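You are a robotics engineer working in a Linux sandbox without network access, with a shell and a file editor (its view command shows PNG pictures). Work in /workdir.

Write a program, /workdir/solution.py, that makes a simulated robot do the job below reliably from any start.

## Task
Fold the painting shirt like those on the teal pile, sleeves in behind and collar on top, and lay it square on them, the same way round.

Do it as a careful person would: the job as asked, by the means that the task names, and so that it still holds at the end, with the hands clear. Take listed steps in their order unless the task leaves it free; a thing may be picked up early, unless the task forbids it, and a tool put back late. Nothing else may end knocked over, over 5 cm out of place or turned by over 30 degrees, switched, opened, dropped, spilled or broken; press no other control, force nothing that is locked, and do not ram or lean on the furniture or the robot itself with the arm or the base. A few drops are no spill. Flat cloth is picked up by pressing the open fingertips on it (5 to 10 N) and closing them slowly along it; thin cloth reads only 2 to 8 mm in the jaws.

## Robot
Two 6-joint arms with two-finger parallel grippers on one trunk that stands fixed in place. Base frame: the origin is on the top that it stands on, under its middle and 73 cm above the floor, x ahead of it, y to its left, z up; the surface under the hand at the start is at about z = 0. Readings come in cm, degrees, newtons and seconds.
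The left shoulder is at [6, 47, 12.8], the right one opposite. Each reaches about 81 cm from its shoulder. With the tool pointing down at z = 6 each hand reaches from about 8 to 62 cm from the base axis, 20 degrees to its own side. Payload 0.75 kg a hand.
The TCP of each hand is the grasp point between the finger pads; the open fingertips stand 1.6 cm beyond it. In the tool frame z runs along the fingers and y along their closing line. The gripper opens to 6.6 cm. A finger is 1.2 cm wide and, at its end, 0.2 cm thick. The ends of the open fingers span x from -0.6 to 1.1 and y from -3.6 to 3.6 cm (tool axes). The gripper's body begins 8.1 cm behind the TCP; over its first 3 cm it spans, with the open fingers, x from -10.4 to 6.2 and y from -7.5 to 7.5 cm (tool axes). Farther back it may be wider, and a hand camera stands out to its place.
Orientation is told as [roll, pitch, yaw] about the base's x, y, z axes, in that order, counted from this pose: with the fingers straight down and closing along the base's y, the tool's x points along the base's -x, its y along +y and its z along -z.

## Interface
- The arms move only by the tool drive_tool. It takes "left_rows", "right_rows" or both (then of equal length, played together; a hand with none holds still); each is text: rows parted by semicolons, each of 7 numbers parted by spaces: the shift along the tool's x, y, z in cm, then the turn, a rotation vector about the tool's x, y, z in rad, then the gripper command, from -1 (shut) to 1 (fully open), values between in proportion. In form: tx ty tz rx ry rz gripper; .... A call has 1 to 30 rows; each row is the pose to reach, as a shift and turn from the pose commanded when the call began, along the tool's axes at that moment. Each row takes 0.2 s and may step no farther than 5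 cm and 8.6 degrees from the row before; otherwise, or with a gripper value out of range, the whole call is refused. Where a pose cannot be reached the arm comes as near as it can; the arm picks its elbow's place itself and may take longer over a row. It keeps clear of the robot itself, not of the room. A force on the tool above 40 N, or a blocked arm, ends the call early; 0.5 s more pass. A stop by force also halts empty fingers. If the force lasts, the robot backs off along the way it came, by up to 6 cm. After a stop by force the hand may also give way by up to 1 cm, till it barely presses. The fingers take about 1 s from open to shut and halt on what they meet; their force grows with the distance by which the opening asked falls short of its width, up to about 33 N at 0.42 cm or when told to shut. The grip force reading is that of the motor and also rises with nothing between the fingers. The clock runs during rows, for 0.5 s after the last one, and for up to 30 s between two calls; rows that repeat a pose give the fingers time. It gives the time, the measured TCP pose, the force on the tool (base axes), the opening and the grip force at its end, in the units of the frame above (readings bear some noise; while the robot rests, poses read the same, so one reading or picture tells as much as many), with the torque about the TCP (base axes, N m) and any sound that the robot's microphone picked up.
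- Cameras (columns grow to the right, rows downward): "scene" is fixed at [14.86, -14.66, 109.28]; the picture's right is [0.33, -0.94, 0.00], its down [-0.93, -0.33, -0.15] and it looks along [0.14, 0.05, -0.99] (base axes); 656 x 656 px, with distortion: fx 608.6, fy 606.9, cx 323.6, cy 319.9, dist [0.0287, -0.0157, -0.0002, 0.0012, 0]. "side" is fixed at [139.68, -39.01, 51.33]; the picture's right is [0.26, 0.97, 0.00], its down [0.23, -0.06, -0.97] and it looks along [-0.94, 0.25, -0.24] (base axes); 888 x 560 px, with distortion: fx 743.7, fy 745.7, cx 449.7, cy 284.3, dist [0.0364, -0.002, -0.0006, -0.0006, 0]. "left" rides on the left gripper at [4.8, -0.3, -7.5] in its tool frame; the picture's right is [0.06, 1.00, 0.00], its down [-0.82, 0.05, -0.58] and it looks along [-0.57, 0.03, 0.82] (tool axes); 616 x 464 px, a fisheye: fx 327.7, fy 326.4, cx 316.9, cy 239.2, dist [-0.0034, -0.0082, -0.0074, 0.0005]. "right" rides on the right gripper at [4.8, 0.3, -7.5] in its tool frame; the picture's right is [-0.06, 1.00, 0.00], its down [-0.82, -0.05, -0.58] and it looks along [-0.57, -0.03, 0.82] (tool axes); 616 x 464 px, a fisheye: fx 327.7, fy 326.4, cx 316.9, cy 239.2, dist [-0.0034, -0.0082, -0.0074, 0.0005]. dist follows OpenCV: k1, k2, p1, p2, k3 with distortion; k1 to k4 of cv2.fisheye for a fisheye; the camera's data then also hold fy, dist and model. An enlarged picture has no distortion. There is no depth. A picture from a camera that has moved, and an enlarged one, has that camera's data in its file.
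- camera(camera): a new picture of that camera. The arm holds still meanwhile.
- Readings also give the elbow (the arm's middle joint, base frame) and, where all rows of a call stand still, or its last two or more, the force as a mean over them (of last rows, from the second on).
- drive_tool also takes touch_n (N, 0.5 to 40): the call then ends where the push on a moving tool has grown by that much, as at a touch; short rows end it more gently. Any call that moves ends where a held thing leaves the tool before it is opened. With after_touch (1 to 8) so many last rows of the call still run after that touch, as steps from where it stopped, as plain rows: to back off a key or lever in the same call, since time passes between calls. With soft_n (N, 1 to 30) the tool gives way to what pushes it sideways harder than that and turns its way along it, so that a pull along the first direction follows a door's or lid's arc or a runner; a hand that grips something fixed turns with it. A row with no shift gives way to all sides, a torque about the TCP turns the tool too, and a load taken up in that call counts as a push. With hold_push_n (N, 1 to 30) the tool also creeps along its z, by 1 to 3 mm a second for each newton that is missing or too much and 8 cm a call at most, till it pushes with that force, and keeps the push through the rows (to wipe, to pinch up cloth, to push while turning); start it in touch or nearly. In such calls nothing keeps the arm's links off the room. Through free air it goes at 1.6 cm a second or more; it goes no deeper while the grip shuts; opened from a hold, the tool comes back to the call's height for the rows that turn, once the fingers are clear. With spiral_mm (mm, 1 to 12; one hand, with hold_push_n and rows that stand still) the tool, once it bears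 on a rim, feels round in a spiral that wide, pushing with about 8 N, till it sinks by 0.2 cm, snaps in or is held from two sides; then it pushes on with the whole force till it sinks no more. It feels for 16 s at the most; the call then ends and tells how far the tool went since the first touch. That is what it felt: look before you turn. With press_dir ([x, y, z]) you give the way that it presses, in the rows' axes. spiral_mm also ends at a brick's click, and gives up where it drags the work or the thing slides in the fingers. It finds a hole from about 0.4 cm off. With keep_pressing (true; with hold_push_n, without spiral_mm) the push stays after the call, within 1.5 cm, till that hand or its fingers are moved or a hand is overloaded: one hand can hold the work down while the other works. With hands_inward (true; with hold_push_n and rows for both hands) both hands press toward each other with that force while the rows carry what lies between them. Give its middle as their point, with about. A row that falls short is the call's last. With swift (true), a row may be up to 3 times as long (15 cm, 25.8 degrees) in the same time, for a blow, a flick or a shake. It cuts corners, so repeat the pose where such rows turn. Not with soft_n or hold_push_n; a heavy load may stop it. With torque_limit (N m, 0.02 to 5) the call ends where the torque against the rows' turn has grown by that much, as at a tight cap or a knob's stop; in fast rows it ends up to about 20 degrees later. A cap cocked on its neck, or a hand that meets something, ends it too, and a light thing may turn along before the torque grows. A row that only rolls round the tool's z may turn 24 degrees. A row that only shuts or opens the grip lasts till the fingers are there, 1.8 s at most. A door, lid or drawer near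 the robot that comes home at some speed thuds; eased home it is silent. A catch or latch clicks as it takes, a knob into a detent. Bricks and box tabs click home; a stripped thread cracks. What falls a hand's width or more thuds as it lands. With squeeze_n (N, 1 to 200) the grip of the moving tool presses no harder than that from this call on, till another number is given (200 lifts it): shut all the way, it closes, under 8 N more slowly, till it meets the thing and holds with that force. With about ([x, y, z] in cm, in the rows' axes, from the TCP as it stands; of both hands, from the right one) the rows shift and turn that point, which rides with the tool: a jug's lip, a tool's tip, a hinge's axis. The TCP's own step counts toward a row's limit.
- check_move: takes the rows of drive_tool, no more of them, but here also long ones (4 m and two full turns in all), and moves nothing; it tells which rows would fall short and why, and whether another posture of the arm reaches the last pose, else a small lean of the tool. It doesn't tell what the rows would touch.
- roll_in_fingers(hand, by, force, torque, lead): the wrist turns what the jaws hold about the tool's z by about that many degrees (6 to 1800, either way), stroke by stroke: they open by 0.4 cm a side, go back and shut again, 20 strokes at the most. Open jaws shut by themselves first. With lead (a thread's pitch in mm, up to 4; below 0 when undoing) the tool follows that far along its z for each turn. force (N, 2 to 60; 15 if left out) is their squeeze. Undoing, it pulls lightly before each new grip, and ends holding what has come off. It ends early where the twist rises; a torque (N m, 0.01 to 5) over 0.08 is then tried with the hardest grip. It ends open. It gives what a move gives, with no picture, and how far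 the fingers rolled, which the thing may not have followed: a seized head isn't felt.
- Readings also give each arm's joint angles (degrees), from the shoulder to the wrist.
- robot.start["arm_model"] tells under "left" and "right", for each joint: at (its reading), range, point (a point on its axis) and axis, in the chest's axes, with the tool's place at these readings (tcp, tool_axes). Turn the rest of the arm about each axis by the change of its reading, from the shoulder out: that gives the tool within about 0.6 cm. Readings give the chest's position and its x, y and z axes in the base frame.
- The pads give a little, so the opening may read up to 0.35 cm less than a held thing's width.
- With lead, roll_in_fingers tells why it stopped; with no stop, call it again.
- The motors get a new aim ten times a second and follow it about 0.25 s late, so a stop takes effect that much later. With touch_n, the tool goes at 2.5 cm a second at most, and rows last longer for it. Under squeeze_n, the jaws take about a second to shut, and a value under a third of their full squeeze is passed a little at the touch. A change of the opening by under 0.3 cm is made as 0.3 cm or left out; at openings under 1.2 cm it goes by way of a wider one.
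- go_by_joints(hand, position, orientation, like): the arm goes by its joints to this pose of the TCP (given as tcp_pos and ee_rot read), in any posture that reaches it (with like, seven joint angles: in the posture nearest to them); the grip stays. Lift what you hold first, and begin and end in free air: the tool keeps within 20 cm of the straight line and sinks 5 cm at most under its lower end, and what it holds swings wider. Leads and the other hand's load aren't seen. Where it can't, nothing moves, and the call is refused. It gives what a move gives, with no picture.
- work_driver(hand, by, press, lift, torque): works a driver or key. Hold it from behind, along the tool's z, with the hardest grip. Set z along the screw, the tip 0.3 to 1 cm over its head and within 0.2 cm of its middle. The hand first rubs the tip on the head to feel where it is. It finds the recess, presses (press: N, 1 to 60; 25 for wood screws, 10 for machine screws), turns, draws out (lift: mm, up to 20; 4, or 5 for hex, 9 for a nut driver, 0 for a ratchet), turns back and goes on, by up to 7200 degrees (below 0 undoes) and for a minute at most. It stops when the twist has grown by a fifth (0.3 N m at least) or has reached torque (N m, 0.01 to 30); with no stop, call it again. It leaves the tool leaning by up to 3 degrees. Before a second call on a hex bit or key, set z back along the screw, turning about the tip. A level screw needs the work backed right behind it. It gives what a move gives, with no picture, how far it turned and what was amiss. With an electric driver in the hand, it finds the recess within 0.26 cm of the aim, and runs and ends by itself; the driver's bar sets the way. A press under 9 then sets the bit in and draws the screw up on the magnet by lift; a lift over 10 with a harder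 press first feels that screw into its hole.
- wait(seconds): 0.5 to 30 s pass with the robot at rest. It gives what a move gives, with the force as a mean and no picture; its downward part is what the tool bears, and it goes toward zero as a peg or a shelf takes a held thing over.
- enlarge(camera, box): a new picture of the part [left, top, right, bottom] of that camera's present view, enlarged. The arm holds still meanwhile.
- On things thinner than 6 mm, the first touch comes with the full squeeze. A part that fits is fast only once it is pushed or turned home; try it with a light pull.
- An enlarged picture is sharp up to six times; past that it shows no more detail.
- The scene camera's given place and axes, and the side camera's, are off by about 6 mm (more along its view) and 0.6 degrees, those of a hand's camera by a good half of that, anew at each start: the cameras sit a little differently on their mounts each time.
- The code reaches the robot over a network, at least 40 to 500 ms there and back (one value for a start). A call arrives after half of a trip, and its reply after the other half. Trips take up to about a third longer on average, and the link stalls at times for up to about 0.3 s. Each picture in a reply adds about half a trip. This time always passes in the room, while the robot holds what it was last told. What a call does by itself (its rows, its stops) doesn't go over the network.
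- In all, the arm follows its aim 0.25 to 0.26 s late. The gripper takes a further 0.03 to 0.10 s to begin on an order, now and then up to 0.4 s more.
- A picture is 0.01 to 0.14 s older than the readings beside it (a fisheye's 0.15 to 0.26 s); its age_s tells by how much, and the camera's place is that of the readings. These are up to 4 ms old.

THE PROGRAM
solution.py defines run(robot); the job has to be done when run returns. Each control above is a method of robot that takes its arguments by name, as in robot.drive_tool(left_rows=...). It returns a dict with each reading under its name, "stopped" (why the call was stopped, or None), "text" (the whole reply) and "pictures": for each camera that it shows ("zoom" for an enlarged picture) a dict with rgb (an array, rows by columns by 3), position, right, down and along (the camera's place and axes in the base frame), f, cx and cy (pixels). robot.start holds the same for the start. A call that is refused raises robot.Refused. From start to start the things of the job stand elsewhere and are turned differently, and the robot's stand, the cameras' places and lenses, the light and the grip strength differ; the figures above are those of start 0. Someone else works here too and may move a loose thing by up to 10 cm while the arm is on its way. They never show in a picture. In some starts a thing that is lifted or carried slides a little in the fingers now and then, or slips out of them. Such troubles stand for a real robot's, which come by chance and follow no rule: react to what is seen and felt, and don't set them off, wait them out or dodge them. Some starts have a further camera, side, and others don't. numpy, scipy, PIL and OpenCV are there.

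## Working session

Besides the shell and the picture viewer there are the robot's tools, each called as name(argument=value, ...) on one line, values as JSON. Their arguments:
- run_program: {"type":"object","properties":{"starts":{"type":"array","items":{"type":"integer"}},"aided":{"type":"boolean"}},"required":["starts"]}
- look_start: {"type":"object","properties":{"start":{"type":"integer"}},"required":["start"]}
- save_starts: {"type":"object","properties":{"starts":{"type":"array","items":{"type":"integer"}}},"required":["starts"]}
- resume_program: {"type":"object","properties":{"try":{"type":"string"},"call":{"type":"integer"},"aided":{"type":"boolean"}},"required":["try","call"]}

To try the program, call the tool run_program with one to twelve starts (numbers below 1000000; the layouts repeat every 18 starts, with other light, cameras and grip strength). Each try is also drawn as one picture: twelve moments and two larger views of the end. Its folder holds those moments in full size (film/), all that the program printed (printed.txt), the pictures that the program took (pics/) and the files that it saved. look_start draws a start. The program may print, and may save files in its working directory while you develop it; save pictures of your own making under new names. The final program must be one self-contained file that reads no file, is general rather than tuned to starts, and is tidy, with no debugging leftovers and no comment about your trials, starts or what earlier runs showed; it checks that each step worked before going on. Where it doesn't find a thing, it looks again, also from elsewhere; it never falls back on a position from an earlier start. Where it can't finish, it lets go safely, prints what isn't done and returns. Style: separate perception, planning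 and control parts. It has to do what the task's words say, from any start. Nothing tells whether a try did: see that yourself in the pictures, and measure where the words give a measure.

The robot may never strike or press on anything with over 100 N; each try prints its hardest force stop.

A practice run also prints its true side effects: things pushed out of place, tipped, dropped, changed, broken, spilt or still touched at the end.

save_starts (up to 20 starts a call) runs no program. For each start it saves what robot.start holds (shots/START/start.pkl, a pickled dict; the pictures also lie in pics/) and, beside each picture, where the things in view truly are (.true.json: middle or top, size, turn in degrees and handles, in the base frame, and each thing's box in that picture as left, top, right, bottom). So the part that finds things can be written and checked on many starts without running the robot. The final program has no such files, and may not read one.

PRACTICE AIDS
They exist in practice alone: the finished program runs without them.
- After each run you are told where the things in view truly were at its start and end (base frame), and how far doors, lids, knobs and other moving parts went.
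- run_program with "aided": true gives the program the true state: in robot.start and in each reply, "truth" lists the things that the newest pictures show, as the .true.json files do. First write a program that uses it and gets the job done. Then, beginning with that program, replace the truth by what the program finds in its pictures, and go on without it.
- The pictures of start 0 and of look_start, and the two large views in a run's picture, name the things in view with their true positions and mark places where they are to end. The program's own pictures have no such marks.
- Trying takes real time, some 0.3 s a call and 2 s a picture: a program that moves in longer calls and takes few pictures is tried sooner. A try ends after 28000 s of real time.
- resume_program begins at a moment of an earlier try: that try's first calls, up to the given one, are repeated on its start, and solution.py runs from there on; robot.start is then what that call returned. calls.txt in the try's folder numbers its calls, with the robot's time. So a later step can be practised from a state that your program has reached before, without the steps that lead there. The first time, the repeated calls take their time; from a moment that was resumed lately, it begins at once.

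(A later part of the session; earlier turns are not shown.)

```bash
cd /workdir && cat dev/s1_head.py dev/s4_plan.py
```

```text
"""Spread a crumpled shirt, fold it like those on the pile and lay it on them.

Lengths are in cm and angles in degrees, in the base frame, unless said otherwise.
"""
import re
from dataclasses import dataclass, replace

import cv2
import numpy as np
from scipy import ndimage, optimize
from scipy.spatial.transform import Rotation

HANDS = ("left", "right")
SIDE = {"left": 1.0, "right": -1.0}


class Setback(Exception):
    """A step did not work; the shirt has to be looked at again."""


class Missed(Setback):
    """The jaws shut on nothing."""


class Perched(Setback):
    """The fingertips have come down on something instead of beside it."""


# A ValueError comes of a picture that holds nothing to measure.
TROUBLES = (Setback, ValueError)


def unit(vector):
    vector = np.asarray(vector, float)
    return vector / max(np.linalg.norm(vector), 1e-9)


def direction(angle):
    return np.array([np.cos(np.radians(angle)), np.sin(np.radians(angle))])


def bearing(vector):
    return np.degrees(np.arctan2(vector[1], vector[0]))


def wrapped(angle, period=360.0):
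    return (angle + period / 2) % period - period / 2


def at_height(point, z):
    return np.array([point[0], point[1], z], float)


def turn_matrix(rotation_vector):
    return Rotation.from_rotvec(rotation_vector).as_matrix()


@dataclass(frozen=True)
class Place:
    """Where a flat thing lies: a point on it, and the way from its collar toward its other end."""
    origin: np.ndarray
    heading: float

    @property
    def axes(self):
        return np.array([direction(self.heading), direction(self.heading + 90.0)])

    def point(self, ahead, left=0.0):
        return self.points([ahead, left])

    def points(self, local):
        return self.origin + np.asarray(local, float) @ self.axes

    def local(self, points):
        return (np.asarray(points, float) - self.origin) @ self.axes.T

    def moved_like(self, before, after):
        """This place after the rigid motion that takes before to after."""
        return Place(after.points(before.local(self.origin)), self.heading + after.heading - before.heading)

    def differs(self, other):
        return np.linalg.norm(self.origin - other.origin), abs(wrapped(self.heading - other.heading))


# ---------------------------------------------------------------------------
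# Planning: sliding the pile
# ---------------------------------------------------------------------------

# How far the fingers lean forward, and sideways toward the table's edge.
PUSH_LEANS = ((15.0, 3.0), (20.0, 3.0), (25.0, 3.0), (30.0, 3.0), (35.0, 3.0), (20.0, 9.0), (32.0, 9.0))
PUSH_HEIGHT = 1.1
PUSH_RUN_UP = 3.3
PUSH_TWIST = 2.3
MOST_SLANT = 5.0
FRICTION_RADIUS = 8.6
DOCK_FARTHEST = 41.5
FOOT_ROOM = 4.0
AXLE = 6.0

# Furniture may stand beside the table, behind and to the left of this point.
ROOM_CORNER = np.array([23.0, 60.0])
ROBOT_FEET = ((np.zeros(2), MAST_FOOT), (SHOULDER["left"][:2], 11.5))


def room(place):
    """How far the pile is from the robot's feet; pushed against one, it would ride up on it."""
    return min(outside(place, PILE_HALF, foot) - radius for foot, radius in ROBOT_FEET)


@dataclass(frozen=True)
class Push:
    """An arc along which two fingertips can slide the pile without losing it; way is counted from its heading."""
    start: Place
    way: float
    length: float
    turn: float

    @classmethod
    def between(cls, start, end):
        chord, turn = end.origin - start.origin, wrapped(end.heading - start.heading)
        return cls(start, bearing(chord.T) - start.heading - turn / 2,
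                   np.maximum(np.linalg.norm(chord, axis=-1) / np.sinc(turn / 360.0), 1e-3), turn)

    def place(self, share=1.0):
        turn = share * self.turn
        chord = share * self.length * np.sinc(turn / 360.0) * direction(self.start.heading + self.way + turn / 2)
        return Place(self.start.origin + chord, self.start.heading + turn)

    def first_part(self, longest):
        """As much of the push as can be made without a look."""
        share = 1.0 if self.length < longest else 1.0 - 0.62 * longest / self.length
        return Push(self.start, self.way, share * self.length, share * self.turn)

    @property
    def slant(self):
        return wrapped(self.way, 90.0)

    @property
    def face(self):
        """Half the depth and half the width of the pile as seen by the fingers."""
        return PILE_HALF if round((self.way - self.slant) / 90.0) % 2 == 0 else PILE_HALF[::-1]

    @property
    def contact(self):
        """Where the line of the needed force meets the pushed side, to the left of its middle."""
        return -np.radians(self.turn) / self.length * FRICTION_RADIUS ** 2

    @property
    def crowding(self):
        """By how much the wrist has too little room at the start."""
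        tip, way = self.fingers(0.0, PUSH_RUN_UP)
        wrist = tip - 5.5 * direction(way)
        return max(9.0 - np.linalg.norm(np.maximum((wrist - ROOM_CORNER) * [1, -1], 0.0)), 0.0)

    @property
    def effort(self):
        return 18.0 + self.length + 0.3 * self.slant ** 2 + 0.2 * self.contact ** 2

    @property
    def cost(self):
        """Pushes on the rounded fold or on the collar end tend to shift the shirts against each other."""
        end = {0: 15.0, 2: 30.0}.get(round((self.way - self.slant) / 90.0) % 4, 0.0)
        return self.effort + end + 3.0 * self.crowding + 9.0 * max(FOOT_ROOM - room(self.place()), 0.0)

    def fingers(self, share, back=0.0):
        """The point between the fingertips, and the way they push; a long side settles a little askew on them."""
        place, limit = self.place(share), self.face[1] - 5.2
        facing = Place(place.origin, place.heading + self.way - self.slant)
        return (facing.point(-self.face[0] - back, np.clip(self.contact, -limit, limit)),
                facing.heading + PUSH_TWIST * direction(self.way - self.slant)[1])

    def stages(self, run_up=PUSH_RUN_UP):
        return [(0.0, run_up)] + [(share, 0.0) for share in np.linspace(0, 1, 7)] + [(1.0, PUSH_RUN_UP)]

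    def steady(self):
        return abs(self.slant) < MOST_SLANT and abs(self.contact) < self.face[1] - 4.0

    def pusher(self, spare=0.0):
        """The hand and the lean with which the whole push is within reach, or None."""
        stages = [self.fingers(share, back) for share, back in self.stages()[::2]]
        for lean in PUSH_LEANS:
            for hand in HANDS:
                if all(within_reach(hand, at_height(tip, PUSH_HEIGHT), pointing(push_lean(lean, way)[None]), spare)[0]
                       and (lean[0] < 24.0 or motor_leads(hand, tip, way)) for tip, way in stages):
                    return hand, lean
        return None

    def path(self, run_up, askew):
        """The poses of the pushing hand, given by how much its fingers truly stand turned."""
        hand, lean = self.pusher()
        stages = [self.fingers(share, back) for share, back in self.stages(run_up)]
        tip, middle = stages[4]
        yaw = middle if all(motor_leads(hand, *stage) for stage in stages[::2]) else middle + 180.0
        natural = bearing(outward(hand, tip))
        yaw = natural + wrapped(yaw - natural) - askew
        return [hand_pose(hand, at_height(tip, PUSH_HEIGHT), yaw + way - middle, push_lean(lean, way))
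                for tip, way in stages]

    def clear(self, bounds, obstacles, spare=0.0):
        least_room = min(FOOT_ROOM, room(self.start), max(room(self.place()), 1.5)) - 0.5
        for share, back in self.stages():
            place, (tip, _) = self.place(share), self.fingers(share, back)
            if np.any(place.origin > np.maximum(bounds, self.start.origin + 0.01)) or room(place) < least_room:
                return False
            if len(obstacles) and (np.linalg.norm(obstacles - tip, axis=1).min() < 5.0
                                   or (share > 0.3 and outside(place, PILE_HALF, obstacles).min() < 1.0)):
                return False
        return self.pusher(spare) is not None and retrievable(self.place())


def retrievable(place):
    """Whether a pile before the robot could be pushed back to the left, even if it had gone somewhat too far."""
    overshot = Place(place.point(1.0, -2.0), place.heading + 3.0)
    return place.origin[1] > 15.0 or Push(overshot, 90.0, 10.0, -30.0).pusher() is not None


def push_lean(lean, way):
    """The fingertips lead, so that they meet the lowest shirt alone; the one nearer the table's edge is kept higher."""
    across = direction(way - 90.0)
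    return lean[0] * direction(way) + lean[1] * across[0] * across


def motor_leads(hand, tip, way):
    """Whether the wrist rolls far enough to turn the gripper's motor that way, where a lean lifts it."""
    return abs(wrapped(way - bearing(outward(hand, tip)))) < WRIST_ROLL - 5.0


def plan_pushes(start, goals, bounds, obstacles=()):
    """The cheapest pushes, three at the most, that take the pile to one of the goals (place, cost), or None.

    bounds limits the x and y of its middle, so that it stays on the table; obstacles are points to keep off.
    """
    ends = Place(np.array([goal.origin for goal, _ in goals]), np.array([goal.heading for goal, _ in goals]))
    extras = np.array([extra for _, extra in goals])

    def finished(cost, pushes, most):
        place = pushes[-1].place() if pushes else start
        arcs = Push.between(place, ends)
        fitting = np.flatnonzero(np.abs(arcs.slant) < MOST_SLANT)
        lasts = [(Push.between(place, goals[k][0]), extras[k])
                 for k in fitting[np.argsort((arcs.effort + extras)[fitting])[:most]]]
        return [(cost + last.cost + extra, pushes + [last]) for last, extra in lasts if last.steady()]

    def extended(cost, pushes, step, bends):
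        arcs = [Push(pushes[-1].place() if pushes else start, way, length, bend * length)
                for way in (0.0, 90.0, 180.0, 270.0) for bend in np.linspace(-4.2, 4.2, bends)
                for length in np.arange(3.0, 30.0, step)]
        return [(cost + push.cost, pushes + [push]) for push in arcs if push.steady()]

    def cheapest(plans):
        return next((pushes for _, pushes in sorted(plans, key=lambda plan: plan[0])
                     if all(push.clear(bounds, obstacles, 1.3 * (push is not pushes[0]))
                            for push in pushes[::-1])), None)

    return (cheapest(finished(0.0, [], len(goals)) + [plan for first in extended(0.0, [], 1.5, 15)
                                                      for plan in finished(*first, 4)])
            or cheapest(plan for first in extended(0.0, [], 4.0, 7) if first[1][0].clear(bounds, obstacles)
                        for second in extended(*first, 4.0, 7) for plan in finished(*second, 2)))


def dock_leeway(pile, packet):
    """By how much the pile could be farther off and still let the packet be pinched and drawn onto it."""
    corners = pile.local(packet.place.points(packet.half * [[1.0, 0.7], [1.0, -0.7]]))
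    gap = -PILE_HALF[0] - corners[:, 0].max()
    reach = np.linalg.norm(pile.point(8.8, -6.5) - SHOULDER["right"][:2])
    return min(gap - 4.2, 16.0 - gap, (5.5 - abs(corners[:, 1].mean())) / 1.5,
               (20.0 - abs(wrapped(pile.heading - packet.place.heading))) / 4.0,
               DOCK_FARTHEST + 2.0 - pile.origin[0], (70.0 - reach) / 1.3)


def dock_goals(packet):
    axle, heading = packet.place.point(-AXLE), packet.place.heading
    places = [Place(axle + (AXLE + packet.half[0] + gap + PILE_HALF[0]) * direction(heading + swing),
                    heading + swing + skew)
              for gap in np.arange(5.0, 10.1, 1.0) for swing in np.arange(-15.0, 16.0, 3.0)
              for skew in np.arange(-15.0, 10.0, 4.0)]
    return [(place, 14.0 * max(2.2 - leeway, 0.0) + 0.5 * abs(place.heading - heading + 3.0))
            for place in places for leeway in [dock_leeway(place, packet)] if leeway > 0.5 and retrievable(place)]


def goals_near(place):
    shifts = [np.array([x, y]) for x in np.arange(-1.8, 2.0, 0.9) for y in np.arange(-1.8, 2.0, 0.9)
              if np.hypot(x, y) < 2.1]
    return [(Place(place.origin + shift, place.heading + turn), 4.0 * shift @ shift + 0.5 * abs(turn))
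            for shift in shifts for turn in (-12.0, -8.0, -4.0, 0.0, 4.0, 8.0, 12.0)]


# ---------------------------------------------------------------------------
# Planning: pinches and the ways that the cloth is taken along
# ---------------------------------------------------------------------------

OTHER = {"left": "right", "right": "left"}
LAY_REACH = 12.5
LAY_SLACK = 1.0
CUFF_LINE = 9.8
HEM_GRIP = 40.0
HEM_LINE = 10.5
HEM_STROKE = 1.5
HALF_FOLD_SPAN = 39.6
PAST_THE_HEM = 1.2
COLLAR_SLANT = 25.0
COLLAR_INSIDE = (3.6, 2.8)
COLLAR_RAISE = 14.5
COLLAR_ARC = 0.42
COLLAR_WIDEN = 0.3
TOWED = Place(np.array([12.0, -17.5]), 30.0)
UNTOWED = Place(np.array([33.0, -4.0]), 180.0)
TOW_LAG = 12.0
CORNER_INSIDE = {"left": 3.4, "right": 2.8}
CLIMB_STRETCH = 0.5
FLOWER_LAG = 0.4
CLIMB_WIDEN = 0.5

# The hands' x, z, forward lean and slack: the hem swings out and is drawn back over the table, face down.
LIFT = ((36.0, 20.0, 0.0, 0.0), (40.0, 38.0, 10.0, 0.0), (44.0, 46.0, 25.0, 0.0))
SWING = ((52.0, 41.0, 50.0, 0.0), (56.0, 39.0, 85.0, 0.0), (56.0, 35.0, 80.0, 0.0), (46.0, 31.0, 80.0, 0.0),
         (36.0, 20.0, 65.0, 0.0))
LANDING = ((28.0, 11.0, 35.0, 0.0), (24.0, 7.5, 20.0, 0.4), (20.5, 3.5, 10.0, 0.9), (18.5, 1.3, 5.0, 1.0),
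           (13.3, 1.0, 0.0, 0.0))

# Where the point between the hands is, and how far they have turned about it.
HALF_TURN = ((35.0, 4.0, 42.0, 50.0), (31.0, 8.0, 34.0, 105.0), (31.0, 5.0, 12.0, 105.0), (31.0, -3.0, 1.5, 105.0))
TURNED_COLLAR = Place(np.array([30.0, -7.0]), 75.0)

# How far the packet has yet to go, the grips' height and, where it is looked at, the flower's.
# Held high, the packet hardly drags at the pile's top shirt.
CLIMB = ((22.0, 8.5, None), (14.0, 12.5, None), (5.9, 12.5, 9.5), (3.7, 10.0, None), (2.1, 7.8, 7.1), (0.0, 5.5, None))


@dataclass
class Pinch:
    """A pinch of an edge: one fingertip stays on the cloth at spot, and the other sweeps the edge toward it."""
    pose: Pose
    spot: np.ndarray
    out: np.ndarray
    opening: float
    inward: np.ndarray

    def varied(self, tilt, farther_in=0.0):
        """The same pinch with the sweeping fingertip lower, and moved into the cloth."""
        shift = farther_in * self.inward
        return replace(self, spot=self.spot + shift,
                       pose=tool_pose(self.pose.tip + at_height(shift, 0.0), self.pose.yaw,
                                      self.pose.lean - tilt * self.out))


def edge_pinch(hand, edge, out, inside, opening, lean=(0.0, 0.0), near=None, z=0.0):
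    out = unit(out)
    spot = np.asarray(edge, float) - inside * out
    middle = spot + out * opening / 2
    shut = hand_pose(hand, at_height(spot, z), jaw_yaw(hand, middle, out, near), lean, level=True)
    return Pinch(hand_pose(hand, at_height(middle, z), shut.yaw, shut.lean, level=True), spot, out, opening, -out)
< truncated lines 353-400 >
...and]) for point in
                   ((38.0, SIDE[hand] * start, min(pose.tip[2], 36.0)), (24.0, SIDE[hand] * 15.0, 2.0))]
            for hand, pose in poses.items()}


def remedies(sprawl):
    """What may help a shirt that lies lengthwise, short of laying it anew; a hand stands for the sleeve on its side."""
    if area(sprawl.mask) < 1000.0:
        return []
    rumpled = max(sprawl.faults[name] for name in ("body", "wrinkles", "beyond")) > 1.0
    short = [hand for hand in sorted(HANDS, key=lambda hand: sprawl.reaches[SIDE[hand]])
             if sprawl.reaches[SIDE[hand]] < LAY_REACH
             or (not rumpled and sprawl.spread.tucked(SIDE[hand]) > MOST_TUCKED)]
    return short + ["brush"] * bool(short) + ["collar"] * bool(sprawl.faults["collar"] > 1.0 and not rumpled)


def lay_paths(holds, middle, stages):
    """The stages as poses of the hands that hold the shoulders; a little slack lets the sleeves land outward."""
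    apart = holds["left"][1] + holds["right"][1]
    most = np.clip((apart - 15.0) / 2, 0.0, 4.0 * LAY_SLACK)
    return {hand: [hand_pose(hand, [x + ahead * (z < 15.0), middle + SIDE[hand] * (out - most * slack), z],
                             -90.0 * SIDE[hand], lean_apart(hand, apart - 2 * most * slack) + [lean, 0.0])
                   for x, z, lean, slack in stages]
            for hand, (ahead, out) in holds.items()}


def half_turn_paths(holds):
    """Sets the shoulders down turned so far that each hand will next take the other one."""
    half = (holds["left"][1] + holds["right"][1]) / 2
    lean = max(np.linalg.norm(lean_apart("left", 2.0 * half)), 10.0)
    return {hand: [hand_pose(hand, at_height([x, y] + SIDE[hand] * half * direction(90.0 - turn), z),
                             -90.0 * SIDE[hand] - turn, -SIDE[hand] * lean * direction(90.0 - turn))
                   for x, y, z, turn in HALF_TURN] for hand in HANDS}


def drag_plan(tip, out, end, z=0.0):
    """The hand, the pinch and the path that drag the cloth by a tip to the given end."""
    def by(hand):
        goal = np.array([end[0], SIDE[hand] * max(SIDE[hand] * end[1], -16.0)])
        if np.linalg.norm(tip - SHOULDER[hand][:2]) > (60.0 if hand == "right" else 68.0):
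            raise Setback(f"the {hand} hand can't reach the shirt")
        pinch, way = edge_pinch(hand, tip, out, 3.0, 5.0, z=z), unit(goal - tip)
        yaw = pinch.pose.yaw + np.clip(wrapped(bearing(way) - bearing(out)), -60.0, 60.0)
        side = np.array([goal[0], tip[1] + 0.55 * (goal[1] - tip[1])])
        return hand, pinch, [hand_pose(hand, at_height(pinch.spot, z + 6.0), pinch.pose.yaw, pinch.pose.lean)] + [
            hand_pose(hand, at_height(point, up), yaw)
            for point, up in ((side, z + 7.0), (goal - 2.0 * way, 5.0), (goal, 1.5))]

    return first_feasible(by, [("right",), ("left",)])


def draw_apart_plan(mask, skip):
    """Drags a heap by a tip toward the side with more room, which brings out the shoulders."""
    side = -1.0 if GRID[mask][:, 1].mean() > -8.0 else 1.0
    tips = outer_tips(mask, np.array([0.1, 0.33 * side]))
    return first_feasible(drag_plan, [(tip, out, (28.0, 12.0 if side > 0 else np.clip(tip[1] - 20.0, -32.0, -19.0)))
                                      for tip, out in tips[skip:] + tips[:skip]])


def shift_plan(mask, shift):
    """Drags the cloth by a leading tip so that it moves by about that much."""
    return first_feasible(drag_plan, [(tip, out, np.clip(tip + shift + 4.0 * unit(shift), (17.0, -32.0), (44.0, 22.0)))
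                                      for tip, out in outer_tips(mask, 3.0 * unit(shift))])


def trailing_paths(place):
    """Both hands slide the body away from the collar, which draws out what is tucked under there."""
    return {hand: [hand_pose(hand, at_height(place.point(ahead, SIDE[hand] * 12.5), 0.3), -55.0 * SIDE[hand])
                   for ahead in np.arange(24.0, 33.1, 1.5)] for hand in HANDS}


def brush_paths(place):
    """Both hands stroke from the middle of the back outward, which turns out sleeves that lie on it."""
    return {hand: [hand_pose(hand, at_height(place.point(11.0, SIDE[hand] * out), 0.6),
                             place.heading - 90.0 * SIDE[hand], [0.0, -30.0 * SIDE[hand]] @ place.axes)
                   for out in np.arange(5.5, 22.0, 1.0)]
            for hand in HANDS}


def working_place(own, aside):
    """Where the shirt should lie to have its own side folded: shifted toward the hand that has to reach across."""
    return Place(np.array([5.8, -SIDE[own] * aside]), 0.0)


def folding_place(own):
    """Where the shirt is pulled by the side that is held; the second side's pull leaves the collar in the middle."""
    return working_place(own, 3.0) if own == "left" else Place(np.array([5.8, 0.0]), 4.0)


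def slide_paths(spread, goal, folded):
    """Two fingertips pressed on the leading side, near its ends, take the shirt to the goal."""
    place = spread.place
    far = "left" if goal.point(25.0)[1] > place.point(25.0)[1] else "right"
    side = SIDE[far]
    out = -0.5 if side in folded else min(spread.side(side, 36.0), HEM[1]) - 2.2
    spots = {far: (36.0, side * out), OTHER[far]: (7.5, side * 7.2)}
    length = max(np.linalg.norm(goal.points(spot) - place.points(spot)) for spot in spots.values())
    stages = [Place(place.origin + share * (goal.origin - place.origin),
                    place.heading + share * (goal.heading - place.heading))
              for share in np.linspace(0.0, 1.0, 2 + int(length / 1.5))]
    paths = {}
    for hand, spot in spots.items():
        ends = [hand_pose(hand, at_height(end.points(spot), 0.3), bearing(outward(hand, goal.points(spot))))
                for end in (place, goal)]
        lean = max((end.lean for end in ends), key=np.linalg.norm)
        paths[hand] = [hand_pose(hand, at_height(stage.points(spot), 0.3), ends[1].yaw, lean) for stage in stages]
    return paths


def first_feasible(plan, choices):
    """The plan for the first of the choices that the arms can carry out."""
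    for choice in choices:
        try:
            return plan(*choice)
        except Setback:
            continue
    raise Setback("the cloth is out of reach")


def side_pinches(spread, own):
    """The own hand takes the cuff; the other reaches across for the side, near the hem."""
    side, place = SIDE[own], spread.place
    grip = min(HEM_GRIP, spread.hem(12.0 * side) - 2.4)

    def across(ahead, slant):
        edge = place.point(ahead, side * spread.side(side, ahead))
        return edge_pinch(OTHER[own], edge, direction(place.heading + side * slant), 2.4, 4.6, z=0.2)

    return {own: edge_pinch(own, place.points(spread.cuff(side, 14.5)), [-0.1, side] @ place.axes, 2.2, 4.6),
            OTHER[own]: first_feasible(across, [(grip - short, slant) for short in (0.0, 3.0)
                                                for slant in (118.0, 130.0, 140.0)])}


def pull_paths(place, goal, grips):
    """Lifts what is held a little and pulls the shirt by it from place to goal."""
    return {hand: [hand_pose(hand, at_height(where.points(place.local(grip.tip[:2])), 2.0), grip.yaw, grip.lean)
                   for where in (place, goal)] for hand, grip in grips.items()}


def side_fold_paths(place, own, grips):
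    """Arcs that turn the side that is held over its fold line."""
    side, paths = SIDE[own], {}
    for hand, grip in grips.items():
        ahead, out = place.local(grip.tip[:2])
        line, rest, trail = (CUFF_LINE, 1.6, 22.0) if hand == own else (HEM_LINE, 2.0, 0.0)
        radius = side * out - line
        height = radius + 1.0 if hand != own else 0.9 * radius
        paths[hand] = [hand_pose(hand, at_height(place.point(ahead, side * (line + radius * np.cos(np.pi * share))),
                                                 height * np.sin(np.pi * share) + rest * share),
                                 grip.yaw, grip.lean + [0.0, -side * trail * share] @ place.axes)
                       for share in (0.2, 0.33, 0.5, 0.67, 0.8, 0.92, 1.0)]
    return paths


def collar_pinches(strip):
    """Pinches of the strip's two corners at the collar end, each through the body and the side that lies on it."""
    pinches = {}
    for hand in HANDS:
        side = SIDE[hand]
        aside = side * (strip.side(side, 6.0) - COLLAR_INSIDE[1])
        spot = strip.place.point(strip.top(aside) + COLLAR_INSIDE[0], aside)
        yaw = strip.place.heading - side * (90.0 + COLLAR_SLANT)
        pinches[hand] = edge_pinch(hand, spot, direction(yaw - 90.0 * side), 0.0, 5.2, 26.0 * direction(yaw), near=yaw)
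    return pinches


def raising_paths(grips):
    """Lifts the collar, which draws the hem back from the table's edge."""
    return {hand: [hand_pose(hand, grip.tip + [0.0, 0.0, share * COLLAR_RAISE], grip.yaw, grip.lean)
                   for share in (0.3, 1.0)]
            for hand, grip in grips.items()}


def half_fold_paths(strip, grips, hem):
    """Arcs that take the collar past the hem; the jaws end as the mirror image of how they began."""
    paths = {}
    for hand, grip in grips.items():
        out, side, paths[hand] = strip.place.local(grip.tip[:2])[1], SIDE[hand], []
        for share in (0.2, 0.35, 0.5, 0.65, 0.8, 0.92, 1.0):
            tip = strip.place.point(hem + PAST_THE_HEM - HALF_FOLD_SPAN * (1.0 - share),
                                    out + side * COLLAR_WIDEN * share)
            height = 2.3 * share + COLLAR_ARC * HALF_FOLD_SPAN * max(np.sin(np.pi * share), 0.0) ** 0.8
            yaw = grip.yaw + 2.0 * COLLAR_SLANT * side * share
            paths[hand].append(hand_pose(hand, at_height(tip, max(height, COLLAR_RAISE * (share < 0.5))), yaw,
                                         30.0 * direction(yaw)))
    return paths


def towed(packet):
    place = packet.place
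    return np.all(np.less(Place(place.point(-AXLE), place.heading).differs(TOWED), (7.0, 15.0))) and dock_goals(packet)


def tow_heading(place):
    """The heading within the range through which the right wrist can roll."""
    return wrapped(place.heading - 280.0) + 280.0


def tow_pinch(packet):
    place = packet.place
    return edge_pinch("right", place.point(packet.half[0]), direction(place.heading), 2.6, 5.0,
                      near=tow_heading(place) - 250.0).varied(5.0)


def course_to_dock(place):
    """The stops (axle, first heading, last heading) that take a packet round to its place behind the dock."""
    start, heading = place.point(-AXLE), tow_heading(place)
    corner = place.point(-AXLE + np.clip(start[0] - 31.0, 0.0, 16.0))
    course = heading + wrapped(bearing(TOWED.origin - corner) - heading, 180.0)
    if np.linalg.norm(TOWED.origin - corner) < 5.0:
        course = heading
    final = TOWED.heading + 360.0 + np.clip(0.3 * (TOWED.heading + 360.0 - course), -TOW_LAG, TOW_LAG)
    return (corner, heading, course), (TOWED.origin, course, final)


def course_back(place):
    """The stops that leave a packet with its collar away from the robot, where both hands can take the shoulders."""
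    start, heading = place.point(-AXLE), tow_heading(place)
    course = heading + wrapped(bearing(UNTOWED.origin - start) - heading, 180.0)
    if np.linalg.norm(UNTOWED.origin - start) < 5.0:
        course = heading
    return (start, heading, course), (UNTOWED.origin, course, UNTOWED.heading - TOW_LAG)


def tow_path(packet, grip, course):
    """Takes the packet by its fold like a cart by its shaft, turning it about its axle at each stop of the course."""
    place, heading = packet.place, tow_heading(packet.place)
    shaft = place.local(grip.tip[:2]) + [AXLE, 0.0]
    stops = [(place.point(-AXLE), heading)]
    for axle, first, last in course:
        stops += [(axle, way) for way in np.linspace(first, last, 2 + int(abs(last - first) / 10))]
    return [hand_pose("right", at_height(Place(axle, way).points(shaft), 1.8), grip.yaw + way - heading)
            for axle, way in stops], direction(stops[-1][1])


def surface(pile, point):
    """How high the table or the pile is under the point."""
    return PILE_TOP * np.clip(1.0 - outside(pile, PILE_HALF, point) / 4.0, 0.0, 1.0)


def corner_pinches(packet, pile):
    """Pinches near both ends of the fold; the left jaws close askew, so that their wrist leans away from the robot."""
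    place, pinches = packet.place, {}
    for hand, way, lean in (("left", np.clip(12.0, place.heading - 25.0, place.heading), 20.0),
                            ("right", place.heading, -28.0)):
        edge = place.point(packet.half[0], SIDE[hand] * (packet.half[1] - CORNER_INSIDE[hand]))
        pinch = edge_pinch(hand, edge, direction(way), 2.6, 5.0, lean * direction(way - 90.0) - 7.0 * direction(way),
                           near=way - 90.0, z=surface(pile, edge))
        pinches[hand] = replace(pinch, inward=[-0.4, -0.8 * SIDE[hand]] @ place.axes)
    return pinches


def climb_poses(packet, grips, goal, short, z):
    """The hands at that height, with the packet's middle so far short of the goal.

    The more the way turns to the left, the more the right hand truly gains on the left one, which is made up for.
    """
    poses, skew = {}, np.clip(0.04 * (goal.heading - 21.0), 0.0, 0.3)
    for hand, grip in grips.items():
        tip = goal.points(packet.place.local(grip.tip[:2])
                          + [SIDE[hand] * skew - CLIMB_STRETCH - short, SIDE[hand] * CLIMB_WIDEN])
        poses[hand] = hand_pose(hand, at_height(tip, z), grip.yaw + wrapped(goal.heading - packet.place.heading),
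                                [0.0, -20.0 * SIDE[hand]] @ goal.axes)
    return poses


def lowered(pose, pile):
    """Where to let go of the fold when the way onto the pile is broken off."""
    drop = max(pose.tip[2] - CLIMB[-1][1], 0.0)
    return pose.shifted(at_height(0.4 * drop * direction(pile.heading), -drop))


def pull_off_plan(packet, pile):
    """Drags the shirt off the pile by the right side of its collar end."""
    edge = packet.place.point(-packet.half[0] + 5.0, -packet.half[1])
    return drag_plan(edge, direction(packet.place.heading - 90.0), (28.0, -32.0), surface(pile, edge))


def viewing_pose(hand, target):
    """A pose from which the hand's camera looks down on the target past the fingers, widest along x if it can."""
    choices = [(np.hypot(x, y) + 0.3 * turn - 1.6 * distance, -SIDE[hand] * (90.0 - turn), (x, y), distance)
               for x in range(-36, 37, 9) for y in range(-36, 37, 9) for turn in (0, 30, 60, 90)
               for distance in (54.0, 46.0, 38.0)]
    for _, yaw, lean, distance in sorted(choices):
        axes = tool_pose([0, 0, 0], yaw, lean).axes
        sight = axes @ [-np.sin(np.radians(8.0)), 0.0, np.cos(np.radians(8.0))]
        tip = at_height(target, 0.0) - distance * sight + axes @ [-4.8, 0.0, 7.5 + FINGERTIP]
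        if tip[0] > 14.0 and abs(tip[1]) < 58.0 and within_reach(hand, tip + [-1.0, 0.0, 0.5], axes[None, :, 2])[0]:
            return tool_pose(tip, yaw, lean)
    return None
```

```bash
cd /workdir && cat dev/s5_job.py
```

```text
# ---------------------------------------------------------------------------
# Control: looking
# ---------------------------------------------------------------------------

class Eyes:
    """Takes top views with the scene camera, and with the hands' cameras where that one doesn't see."""

    SEARCH = ((30.0, -20.0), (32.0, 45.0), (30.0, 15.0), (12.0, -15.0), (12.0, 18.0))

    def __init__(self, robot, arms):
        self.robot, self.arms = robot, arms
        self.error = np.zeros(6)

    def picture(self, camera):
        return self.robot.camera(camera=camera)["pictures"][camera]

    def calibrate(self):
        self.arms.park()
        self.error = mounting_error(self.picture("scene"))

    def glance(self, z):
        return TopView.of(adjusted(self.picture("scene"), self.error), z)

    def from_above(self, z):
        self.arms.park()
        return self.glance(z)

    def from_hand(self, view, target, z):
        """The view with its gaps around the target filled in by the nearer hand's camera."""
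        hand = "left" if target[1] > 8.0 else "right"
        pose = viewing_pose(hand, target)
        if pose is None:
            return view
        self.arms.go(hand, pose)
        self.arms.set_jaws([hand], FULL_OPENING)
        camera = self.picture(hand)
        self.arms.park()
        return view.filled_in(TopView.of(matched(camera, view, z), z))

    def shirt(self, pile, z=0.5):
        """A view that shows the whole shirt, and its mask."""
        view, search = self.from_above(z), iter(self.SEARCH)
        for _ in range(2):
            while view.shirt(pile) is None:
                target = next(search, None)
                if target is None:
                    raise Setback("the shirt is nowhere to be seen")
                view = self.from_hand(view, target, z)
            gap = view.cut_off(view.shirt(pile))
            if len(gap) < 12:
                break
            view = self.from_hand(view, gap.mean(axis=0), z)
        return view, view.shirt(pile)

    def aim_at(self, poses, mask, z):
        """Lets the cameras of the hands, which are close over the poses, tell where the cloth's edge is."""
        for hand, pose in poses.items():
            self.arms.register(hand, edge_shift(self.picture(hand), mask, pose.tip[:2], z))

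    def whole_stack(self):
        """A view of the pile with the shirt on it, and the mask of the ground that they cover."""
        view, mask = self.shirt(None, STACK_TOP)
        return view, footprint(mask, np.asarray(self.robot.start["pictures"]["scene"]["position"]), STACK_TOP)

    def stack(self, near=None, z=PILE_TOP):
        """The place of the topmost folded shirt, or None."""
        view = self.from_above(z)
        for target in ([] if near is None else [near.origin]) + [self.SEARCH[1], self.SEARCH[2], None]:
            place = find_stack(view, near)
            if target is None or (place is not None and whole_flower(view, place)):
                return place
            view = self.from_hand(view, target if place is None else place.origin, z)


# ---------------------------------------------------------------------------
# The job
# ---------------------------------------------------------------------------

class Bench:
    """The arms, the eyes and what is known of the things, with the steps that all stages of the job share."""

    TIME_TO_TRY = 1500.0

    def __init__(self, robot):
        self.arms = Arms(robot)
        self.eyes = Eyes(robot, self.arms)
        self.deadline = self.arms.reading["time"] + self.TIME_TO_TRY
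        self.pile = None
        self.laid = False
        self.patience = 1.0

    def get_ready(self):
        self.eyes.calibrate()
        self.pile = self.eyes.stack()
        if self.pile is None:
            raise Setback("the pile is nowhere to be seen")

    def has_time(self):
        return self.arms.reading["time"] < self.deadline

    def check(self, faults, what):
        name = max(faults, key=faults.get)
        if faults[name] > self.patience:
            raise Setback(f"{what} ({name})")

    def look(self, z=0.5):
        """A view and the shirt's mask in it; the pile is sought anew if it isn't where it was."""
        view, mask = self.eyes.shirt(self.pile, z)
        if pile_moved(view, self.pile):
            self.pile = self.eyes.stack(self.pile) or self.pile
            view, mask = self.eyes.shirt(self.pile, z)
        return view, mask

    def packet(self):
        """The folded shirt on the table and its mask, provided that it is neat."""
        view, mask = self.look(1.5)
        packet = fit_packet(view, mask)
        if packet is None:
            raise Setback("the flower isn't on top")
        self.check(packet.faults, "the folded shirt isn't neat")
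        return packet, mask

    def pinch(self, pinches, mask, z=0.3, least=0.15):
        """Takes hold, after a close look at the mask's edge if there is a mask."""
        poses = {hand: pinch.pose for hand, pinch in pinches.items()}
        self.arms.hover(poses, self.arms.LOOK_HEIGHT)
        if mask is not None:
            self.eyes.aim_at(poses, mask, z)
        return self.arms.pinch(pinches, least)

    def drag(self, plan, mask):
        hand, pinch, path = plan
        self.laid = False
        self.pinch({hand: pinch}, mask)
        self.arms.follow({hand: path})
        self.arms.release({hand: unit(path[-1].tip[:2] - path[-2].tip[:2])}, opening=4.0, rise=10.0)

    def tow(self, packet, mask, course):
        path, out = tow_path(packet, self.pinch({"right": tow_pinch(packet)}, mask, 1.5, 0.25)["right"], course)
        self.laid = False
        self.arms.arrive({"right": path}, step=2.5)
        self.arms.release_edge(["right"], out)

    def retried(self, step, *arguments):
        """Does the step, anew if the cloth doesn't stay in the jaws."""
        for _ in range(3):
            try:
                return step(*arguments)
            except Missed as miss:
                print(f"Once more: {miss}")
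                self.let_go()
        raise Setback("the jaws don't hold the cloth")

    def let_go(self):
        """Sets down whatever is held and lifts the open hands."""
        for step in (self.set_down, self.lift_off):
            try:
                step()
            except Setback as setback:
                print(f"While letting go: {setback}")

    def set_down(self):
        """Lowers cloth that hangs from the hands, drawing it out on the table."""
        held = [hand for hand in HANDS if self.arms.holds(hand) and self.arms.pose(hand).tip[2] > 14.0]
        if len(held) == 1:
            self.lift_off([OTHER[held[0]]])
            self.arms.park([OTHER[held[0]]])
        if held:
            self.arms.follow(setting_down_paths({hand: self.arms.pose(hand) for hand in held}))

    def lift_off(self, hands=HANDS):
        self.arms.set_jaws(hands, 4.0, 2)
        low = [hand for hand in hands if self.arms.aim[hand].tip[2] < 13.0]
        if low:
            self.arms.move({hand: self.arms.aim[hand].shifted([0, 0, 9.0]) for hand in low}, step=2.5)


class Spreader:
    """Gets the shirt to lie open and face down, with its collar toward the robot."""

    MIDDLE = np.array([30.0, -3.0])

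    def __init__(self, bench):
        self.bench, self.arms = bench, bench.arms
        self.tried = set()
        self.searches = 0
        self.layings = 0
        self.guesses = 0
        self.collar = None

    def run(self):
        """Returns the open shirt's place; faint creases that outlast several layings are put up with."""
        setbacks = 0
        while self.bench.has_time():
            leniency = 1.0 + 0.3 * max(self.layings - 2, 0)
            sprawl, self.collar = survey(*self.bench.look(), self.bench.laid, self.collar, leniency), None
            if sprawl.lengthwise and not sprawl.face_up and max(sprawl.faults.values()) < self.bench.patience:
                return sprawl.spread.place
            try:
                (self.reposition if setbacks % 3 == 2 else self.improve)(sprawl)
                setbacks = 0
            except Setback as setback:
                print(f"Spreading anew: {setback}")
                self.bench.let_go()
                setbacks += 1
        raise Setback("the shirt doesn't lie open")

    def improve(self, sprawl):
        if sprawl.neckline is None:
            self.seek_collar(sprawl.mask)
        elif sprawl.packet is not None and abs(wrapped(sprawl.packet.place.heading - UNTOWED.heading)) > 55.0:
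            self.bench.tow(sprawl.packet, sprawl.mask, course_back(sprawl.packet.place))
        elif sprawl.lengthwise and sprawl.face_up:
            self.turn_round(sprawl)
        elif not (sprawl.lengthwise and self.smooth(sprawl)):
            self.lay_out(*shoulder_pinches(sprawl.neckline, sprawl.reaches), sprawl.mask)
            self.layings += 1
            self.guesses = 0 if sprawl.sure else self.guesses + 1
            self.bench.laid = self.guesses < 3

    def seek_collar(self, mask):
        """Drags the heap by a tip, or every third time shakes it out by two, to bring out the shoulders."""
        rounds, turn = divmod(self.searches, 3)
        self.searches += 1
        if turn < 2:
            self.bench.drag(draw_apart_plan(mask, rounds % 3), mask)
        else:
            self.lay_out(*tip_pinches(mask, rounds % 3), mask)

    def reposition(self, sprawl):
        """Takes the shirt to where the hands get a better hold of it."""
        if sprawl.lengthwise:
            self.arms.slide(slide_paths(sprawl.spread, Place(np.array([10.5, 0.0]), 0.0), ()))
        else:
            self.bench.drag(shift_plan(sprawl.mask, self.MIDDLE - GRID[sprawl.mask].mean(axis=0)), sprawl.mask)

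    def smooth(self, sprawl):
        """Tries the next remedy for what lies on or under the body; returns whether there was one to try."""
        remedy = next((remedy for remedy in remedies(sprawl) if remedy not in self.tried), None)
        self.tried.add(remedy)
        if remedy == "brush":
            self.arms.stroke(brush_paths(sprawl.spread.place))
        elif remedy == "collar":
            self.arms.slide(trailing_paths(sprawl.spread.place))
        elif remedy is not None:
            self.arms.slide(slide_paths(sprawl.spread, Place(np.array([7.0, -9.0 * SIDE[remedy]]), 0.0), ()))
        return remedy is not None

    def lift(self, pinches, holds, mask):
        """Hangs the shirt from both hands; returns the line along which there is room to lay it."""
        grips = self.bench.pinch(pinches, mask, least=0.205)
        self.bench.laid, self.tried = False, set()
        middle = laying_line(self.bench.pile)
        self.arms.follow({hand: [hand_pose(hand, at_height(grips[hand].tip, 8.0), grips[hand].yaw, grips[hand].lean)]
                          + path for hand, path in lay_paths(holds, middle, LIFT).items()})
        self.arms.check_grips(HANDS)
        return middle

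    def lay_out(self, pinches, holds, mask):
        middle = self.lift(pinches, holds, mask)
        self.arms.follow(lay_paths(holds, middle, SWING + LANDING), step=3.0)
        self.arms.release({hand: [-3.0, 2.4 * SIDE[hand]] for hand in HANDS}, opening=2.6)

    def turn_round(self, sprawl):
        pinches, holds = shoulder_pinches(sprawl.neckline, sprawl.reaches)
        self.lift(pinches, holds, sprawl.mask)
        self.arms.follow(half_turn_paths(holds), step=3.0)
        self.arms.release({hand: [0.0, -2.0] for hand in HANDS}, opening=2.6)
        self.collar = TURNED_COLLAR


class Folder:
    """Folds the open shirt: one side in, the other side in, and the collar over to the hem."""

    def __init__(self, bench):
        self.bench, self.arms = bench, bench.arms
        self.collar_tries = 0

    def run(self, place):
        place = self.bench.retried(self.fold_side, place, "left", ())
        place = self.bench.retried(self.fold_side, place, "right", (1,))
        self.bench.retried(self.fold_in_half, place)

    def locate(self, heading, folded):
        spread = fit_shirt(*self.bench.look(), (heading - 12.0, heading + 12.0), folded)
        for side in folded:
            self.bench.check(side_fold_faults(spread, side), "the first side isn't folded well")
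        return spread

    def held_place(self, goal, own, folded):
        """Where the shirt has got to in a pull; it trails the hands by the slack that its sleeve had."""
        view, expected = self.bench.eyes.glance(0.5), Place(goal.point(1.1, -1.3 * SIDE[own]), goal.heading)
        mask = view.cloth & polygon_mask(goal.points([(-5.0, -30.0), (-5.0, 30.0), (50.0, 22.0), (50.0, -22.0)]))
        place = fit_shirt(view, mask & (outside(self.bench.pile, PILE_HALF, GRID) > 2.2),
                          (goal.heading - 2.0, goal.heading + 3.0), folded, expected).place
        return place if np.all(np.less(place.differs(expected), (4.5, 8.0))) else expected

    def fold_side(self, place, own, folded):
        """Folds the own hand's side in, given which sides are folded already; returns the shirt's new place."""
        spread, start, goal = self.locate(place.heading, folded), working_place(own, 9.0), folding_place(own)
        for _ in range(2):
            if max(np.linalg.norm(spread.place.point(ahead) - start.point(ahead)) for ahead in (0.0, HEM_GRIP)) > 3.0:
                self.arms.slide(slide_paths(spread, start, folded))
                spread = self.locate(start.heading, folded)
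        grips = self.bench.pinch(side_pinches(spread, own), spread.mask, 0.5)
        paths = pull_paths(spread.place, goal, grips)
        self.arms.carry(paths, step=2.0)
        place = self.held_place(goal, own, folded)
        self.arms.carry(side_fold_paths(place, own, {hand: path[-1] for hand, path in paths.items()}), step=2.5)
        self.arms.release({own: [0.0, -2.0 * SIDE[own]] @ place.axes,
                           OTHER[own]: [0.0, -HEM_STROKE * SIDE[own]] @ place.axes})
        return place

    def fold_in_half(self, place):
        """Takes the collar over to the hem, by two layers of cloth or, in the last try, by what the jaws get."""
        self.collar_tries += 1
        strip = fit_strip(Spread(place, self.bench.look()[1]))
        self.bench.check(strip_faults(strip), "the sides aren't folded well")
        grips = self.bench.pinch(collar_pinches(strip), strip.mask, least=0.28 if self.collar_tries < 3 else 0.14)
        self.arms.carry(raising_paths(grips), step=2.5)
        raised = Spread(strip.place, self.bench.eyes.glance(0.5).cloth & grown(strip.mask, 2.0))
        hem = np.clip(raised.length(), HEM[0] - 0.7 * COLLAR_RAISE, HEM[0])
        self.arms.carry(half_fold_paths(strip, grips, hem), step=2.5)
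        self.arms.release({hand: 3.0 * direction(strip.place.heading + 0.7 * COLLAR_SLANT * SIDE[hand])
                           for hand in HANDS})


class Stacker:
    """Gets the folded shirt onto the pile, which only one hand reaches where it stands.

    The shirt would come apart if it hung from the hands. So it is turned round on the table, the pile is slid up
    to it, both hands draw it onto the pile, and the pile is slid back to its place.
    """

    def __init__(self, bench):
        self.bench, self.arms, self.eyes = bench, bench.arms, bench.eyes
        self.home = None
        self.on_pile = None
        self.askew = {}

    def run(self):
        packet, mask = self.turn_packet()
        self.dock_pile(packet, mask)
        self.lay_on_pile()

    def undo(self):
        """Takes the shirt off the pile and slides the pile back, as far as these have been moved."""
        if self.on_pile is not None:
            self.bench.retried(self.bench.drag, pull_off_plan(self.on_pile, self.bench.pile), None)
            self.on_pile = None
        self.return_pile()

    def turn_packet(self):
        for _ in range(4):
            packet, mask = self.bench.packet()
            if towed(packet):
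                return packet, mask
            try:
                self.bench.tow(packet, mask, course_to_dock(packet.place))
            except Setback as setback:
                print(f"Turning anew: {setback}")
                self.bench.let_go()
        raise Setback("the folded shirt can't be turned round")

    def push(self, push, run_up, find):
        """Makes the push or its first part; how the pile settles on the fingers tells how these truly stand."""
        part = push.first_part(32.0 if push.pusher()[0] in self.askew else 20.0)
        push = part if part.pusher() else push
        hand, aim = push.pusher()[0], push.place()
        askew = self.askew.get(hand, 0.0)
        self.arms.sweep(hand, push.path(run_up, askew))
        self.bench.pile = find(aim) or aim
        if np.all(np.less(self.bench.pile.differs(aim), (5.0, 12.0))):
            self.askew[hand] = np.clip(askew + 0.85 * wrapped(self.bench.pile.heading - aim.heading), -8.0, 8.0)

    def slide_pile(self, goals, arrived, find, obstacles=()):
        """Pushes the pile till it has arrived; find tells where it is, given where it should be."""
        bounds = np.maximum([DOCK_FARTHEST, 42.0], self.home.origin + 1.5)
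        run_up = PUSH_RUN_UP
        for _ in range(14):
            if arrived(self.bench.pile):
                return
            pushes = plan_pushes(self.bench.pile, goals, bounds, obstacles)
            if pushes is None:
                raise Setback("there is no way to slide the pile")
            try:
                self.push(pushes[0], run_up, find)
                run_up = PUSH_RUN_UP
            except Setback as setback:
                print(f"Pushing anew: {setback}")
                self.bench.let_go()
                self.bench.pile = find(pushes[0].place(0.3)) or self.bench.pile
                if isinstance(setback, Perched):
                    run_up = PUSH_RUN_UP + 2.0
                elif self.bench.pile.differs(pushes[0].start)[0] < 1.0:
                    obstacles = np.array([*obstacles, pushes[0].fingers(0.0, run_up + 2.0)[0]])
        raise Setback("the pile doesn't go where it is pushed")

    def dock_pile(self, packet, mask):
        self.bench.pile = self.eyes.stack(self.bench.pile) or self.bench.pile
        self.home = self.home or self.bench.pile
        self.slide_pile(dock_goals(packet), lambda pile: dock_leeway(pile, packet) > 0.0,
                        self.eyes.stack, outline(mask)[::4])

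    def climb(self, packet, grips):
        """Takes the fold up and along the pile; toward the end, the flower shows by how much the way is off."""
        goal = pile = self.bench.pile
        flower, to_go = packet.place.local(packet.flower.origin), -pile.local(packet.place.origin)[0]
        poses = {hand: grip.shifted([0, 0, 1.8]) for hand, grip in grips.items()}
        self.arms.move(poses, step=2.0)
        for short, z, flower_z in (stage for stage in CLIMB if stage[0] < max(to_go, 1.0)):
            poses = climb_poses(packet, grips, goal, short, z)
            self.arms.move(poses, step=2.0)
            if flower_z is not None:
                miss = flower_miss(self.eyes.glance(flower_z), pile.points(flower - [FLOWER_LAG + short, 0.0]))
                goal = Place(goal.origin + miss, goal.heading)
        self.arms.move(self.arms.settle(poses))

    def draw_on(self, packet, mask):
        """Draws the folded shirt onto the pile by the ends of its fold; returns whether it went all the way."""
        pile = self.bench.pile
        try:
            grips = self.bench.pinch(corner_pinches(packet, pile), mask, 1.5, 0.25)
            self.climb(packet, grips)
            self.arms.release_edge(HANDS, direction(pile.heading))
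        except Setback as setback:
            print(f"Drawing anew: {setback}")
            if any(map(self.arms.holds, HANDS)):
                self.arms.move({hand: lowered(self.arms.aim[hand], pile) for hand in HANDS}, step=2.0)
            self.bench.let_go()
            return False
        return True

    def lay_on_pile(self):
        pile = self.bench.pile
        for _ in range(4):
            packet, mask = (self.on_pile, None) if self.on_pile else self.bench.packet()
            arrived = self.draw_on(packet, mask)
            view, mask = self.eyes.whole_stack()
            self.on_pile = followed(packet, view, pile)
            if self.on_pile is None:
                self.on_pile = Packet(pile, PILE_HALF, None, {})
                raise Setback("the shirt has come apart on the pile")
            if outside(pile, PILE_HALF, self.on_pile.place.point(packet.half[0])) > 3.0 and not arrived:
                self.on_pile = None
            if arrived:
                self.bench.check(stack_faults(view, mask, packet), "the shirt doesn't lie neatly on the pile")
                return
        raise Setback("the shirt can't be drawn onto the pile")

    def whole_stack(self, near):
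        return stack_place(self.eyes.whole_stack()[1], near.heading)

    def return_pile(self):
        if self.home is not None:
            find = self.whole_stack if self.on_pile else self.eyes.stack
            self.bench.pile = find(self.bench.pile) or self.bench.pile
            self.slide_pile(goals_near(self.home), lambda place: np.all(np.less(place.differs(self.home), (3.1, 18.0))),
                            find, () if self.on_pile else outline(self.bench.look()[1])[::4])

    def check_stack(self):
        """Makes sure that the shirt has stayed on the pile as it was laid."""
        self.bench.check(stack_faults(*self.eyes.whole_stack(), self.on_pile),
                         "the shirt doesn't lie neatly on the pile")


def attempt(bench, stacker):
    """Goes through the job from wherever the shirt lies; returns whether it has got onto the pile."""
    try:
        stacker.undo()
        Folder(bench).run(Spreader(bench).run())
        stacker.run()
    except TROUBLES as trouble:
        print(f"This attempt has failed: {trouble}")
        bench.let_go()
        bench.patience = min(bench.patience + 0.05, 1.25)
        return False
    return True


def fold_and_stack(bench):
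    bench.get_ready()
    stacker, stacked = Stacker(bench), False
    while not stacked and bench.has_time():
        stacked = attempt(bench, stacker)
    stacker.return_pile()
    if not stacked:
        raise Setback("the shirt doesn't lie neatly folded on its pile")
    stacker.check_stack()


def run(robot):
    bench = Bench(robot)
    try:
        fold_and_stack(bench)
    except TROUBLES as trouble:
        print(f"Not done: {trouble}.")
        bench.let_go()
```

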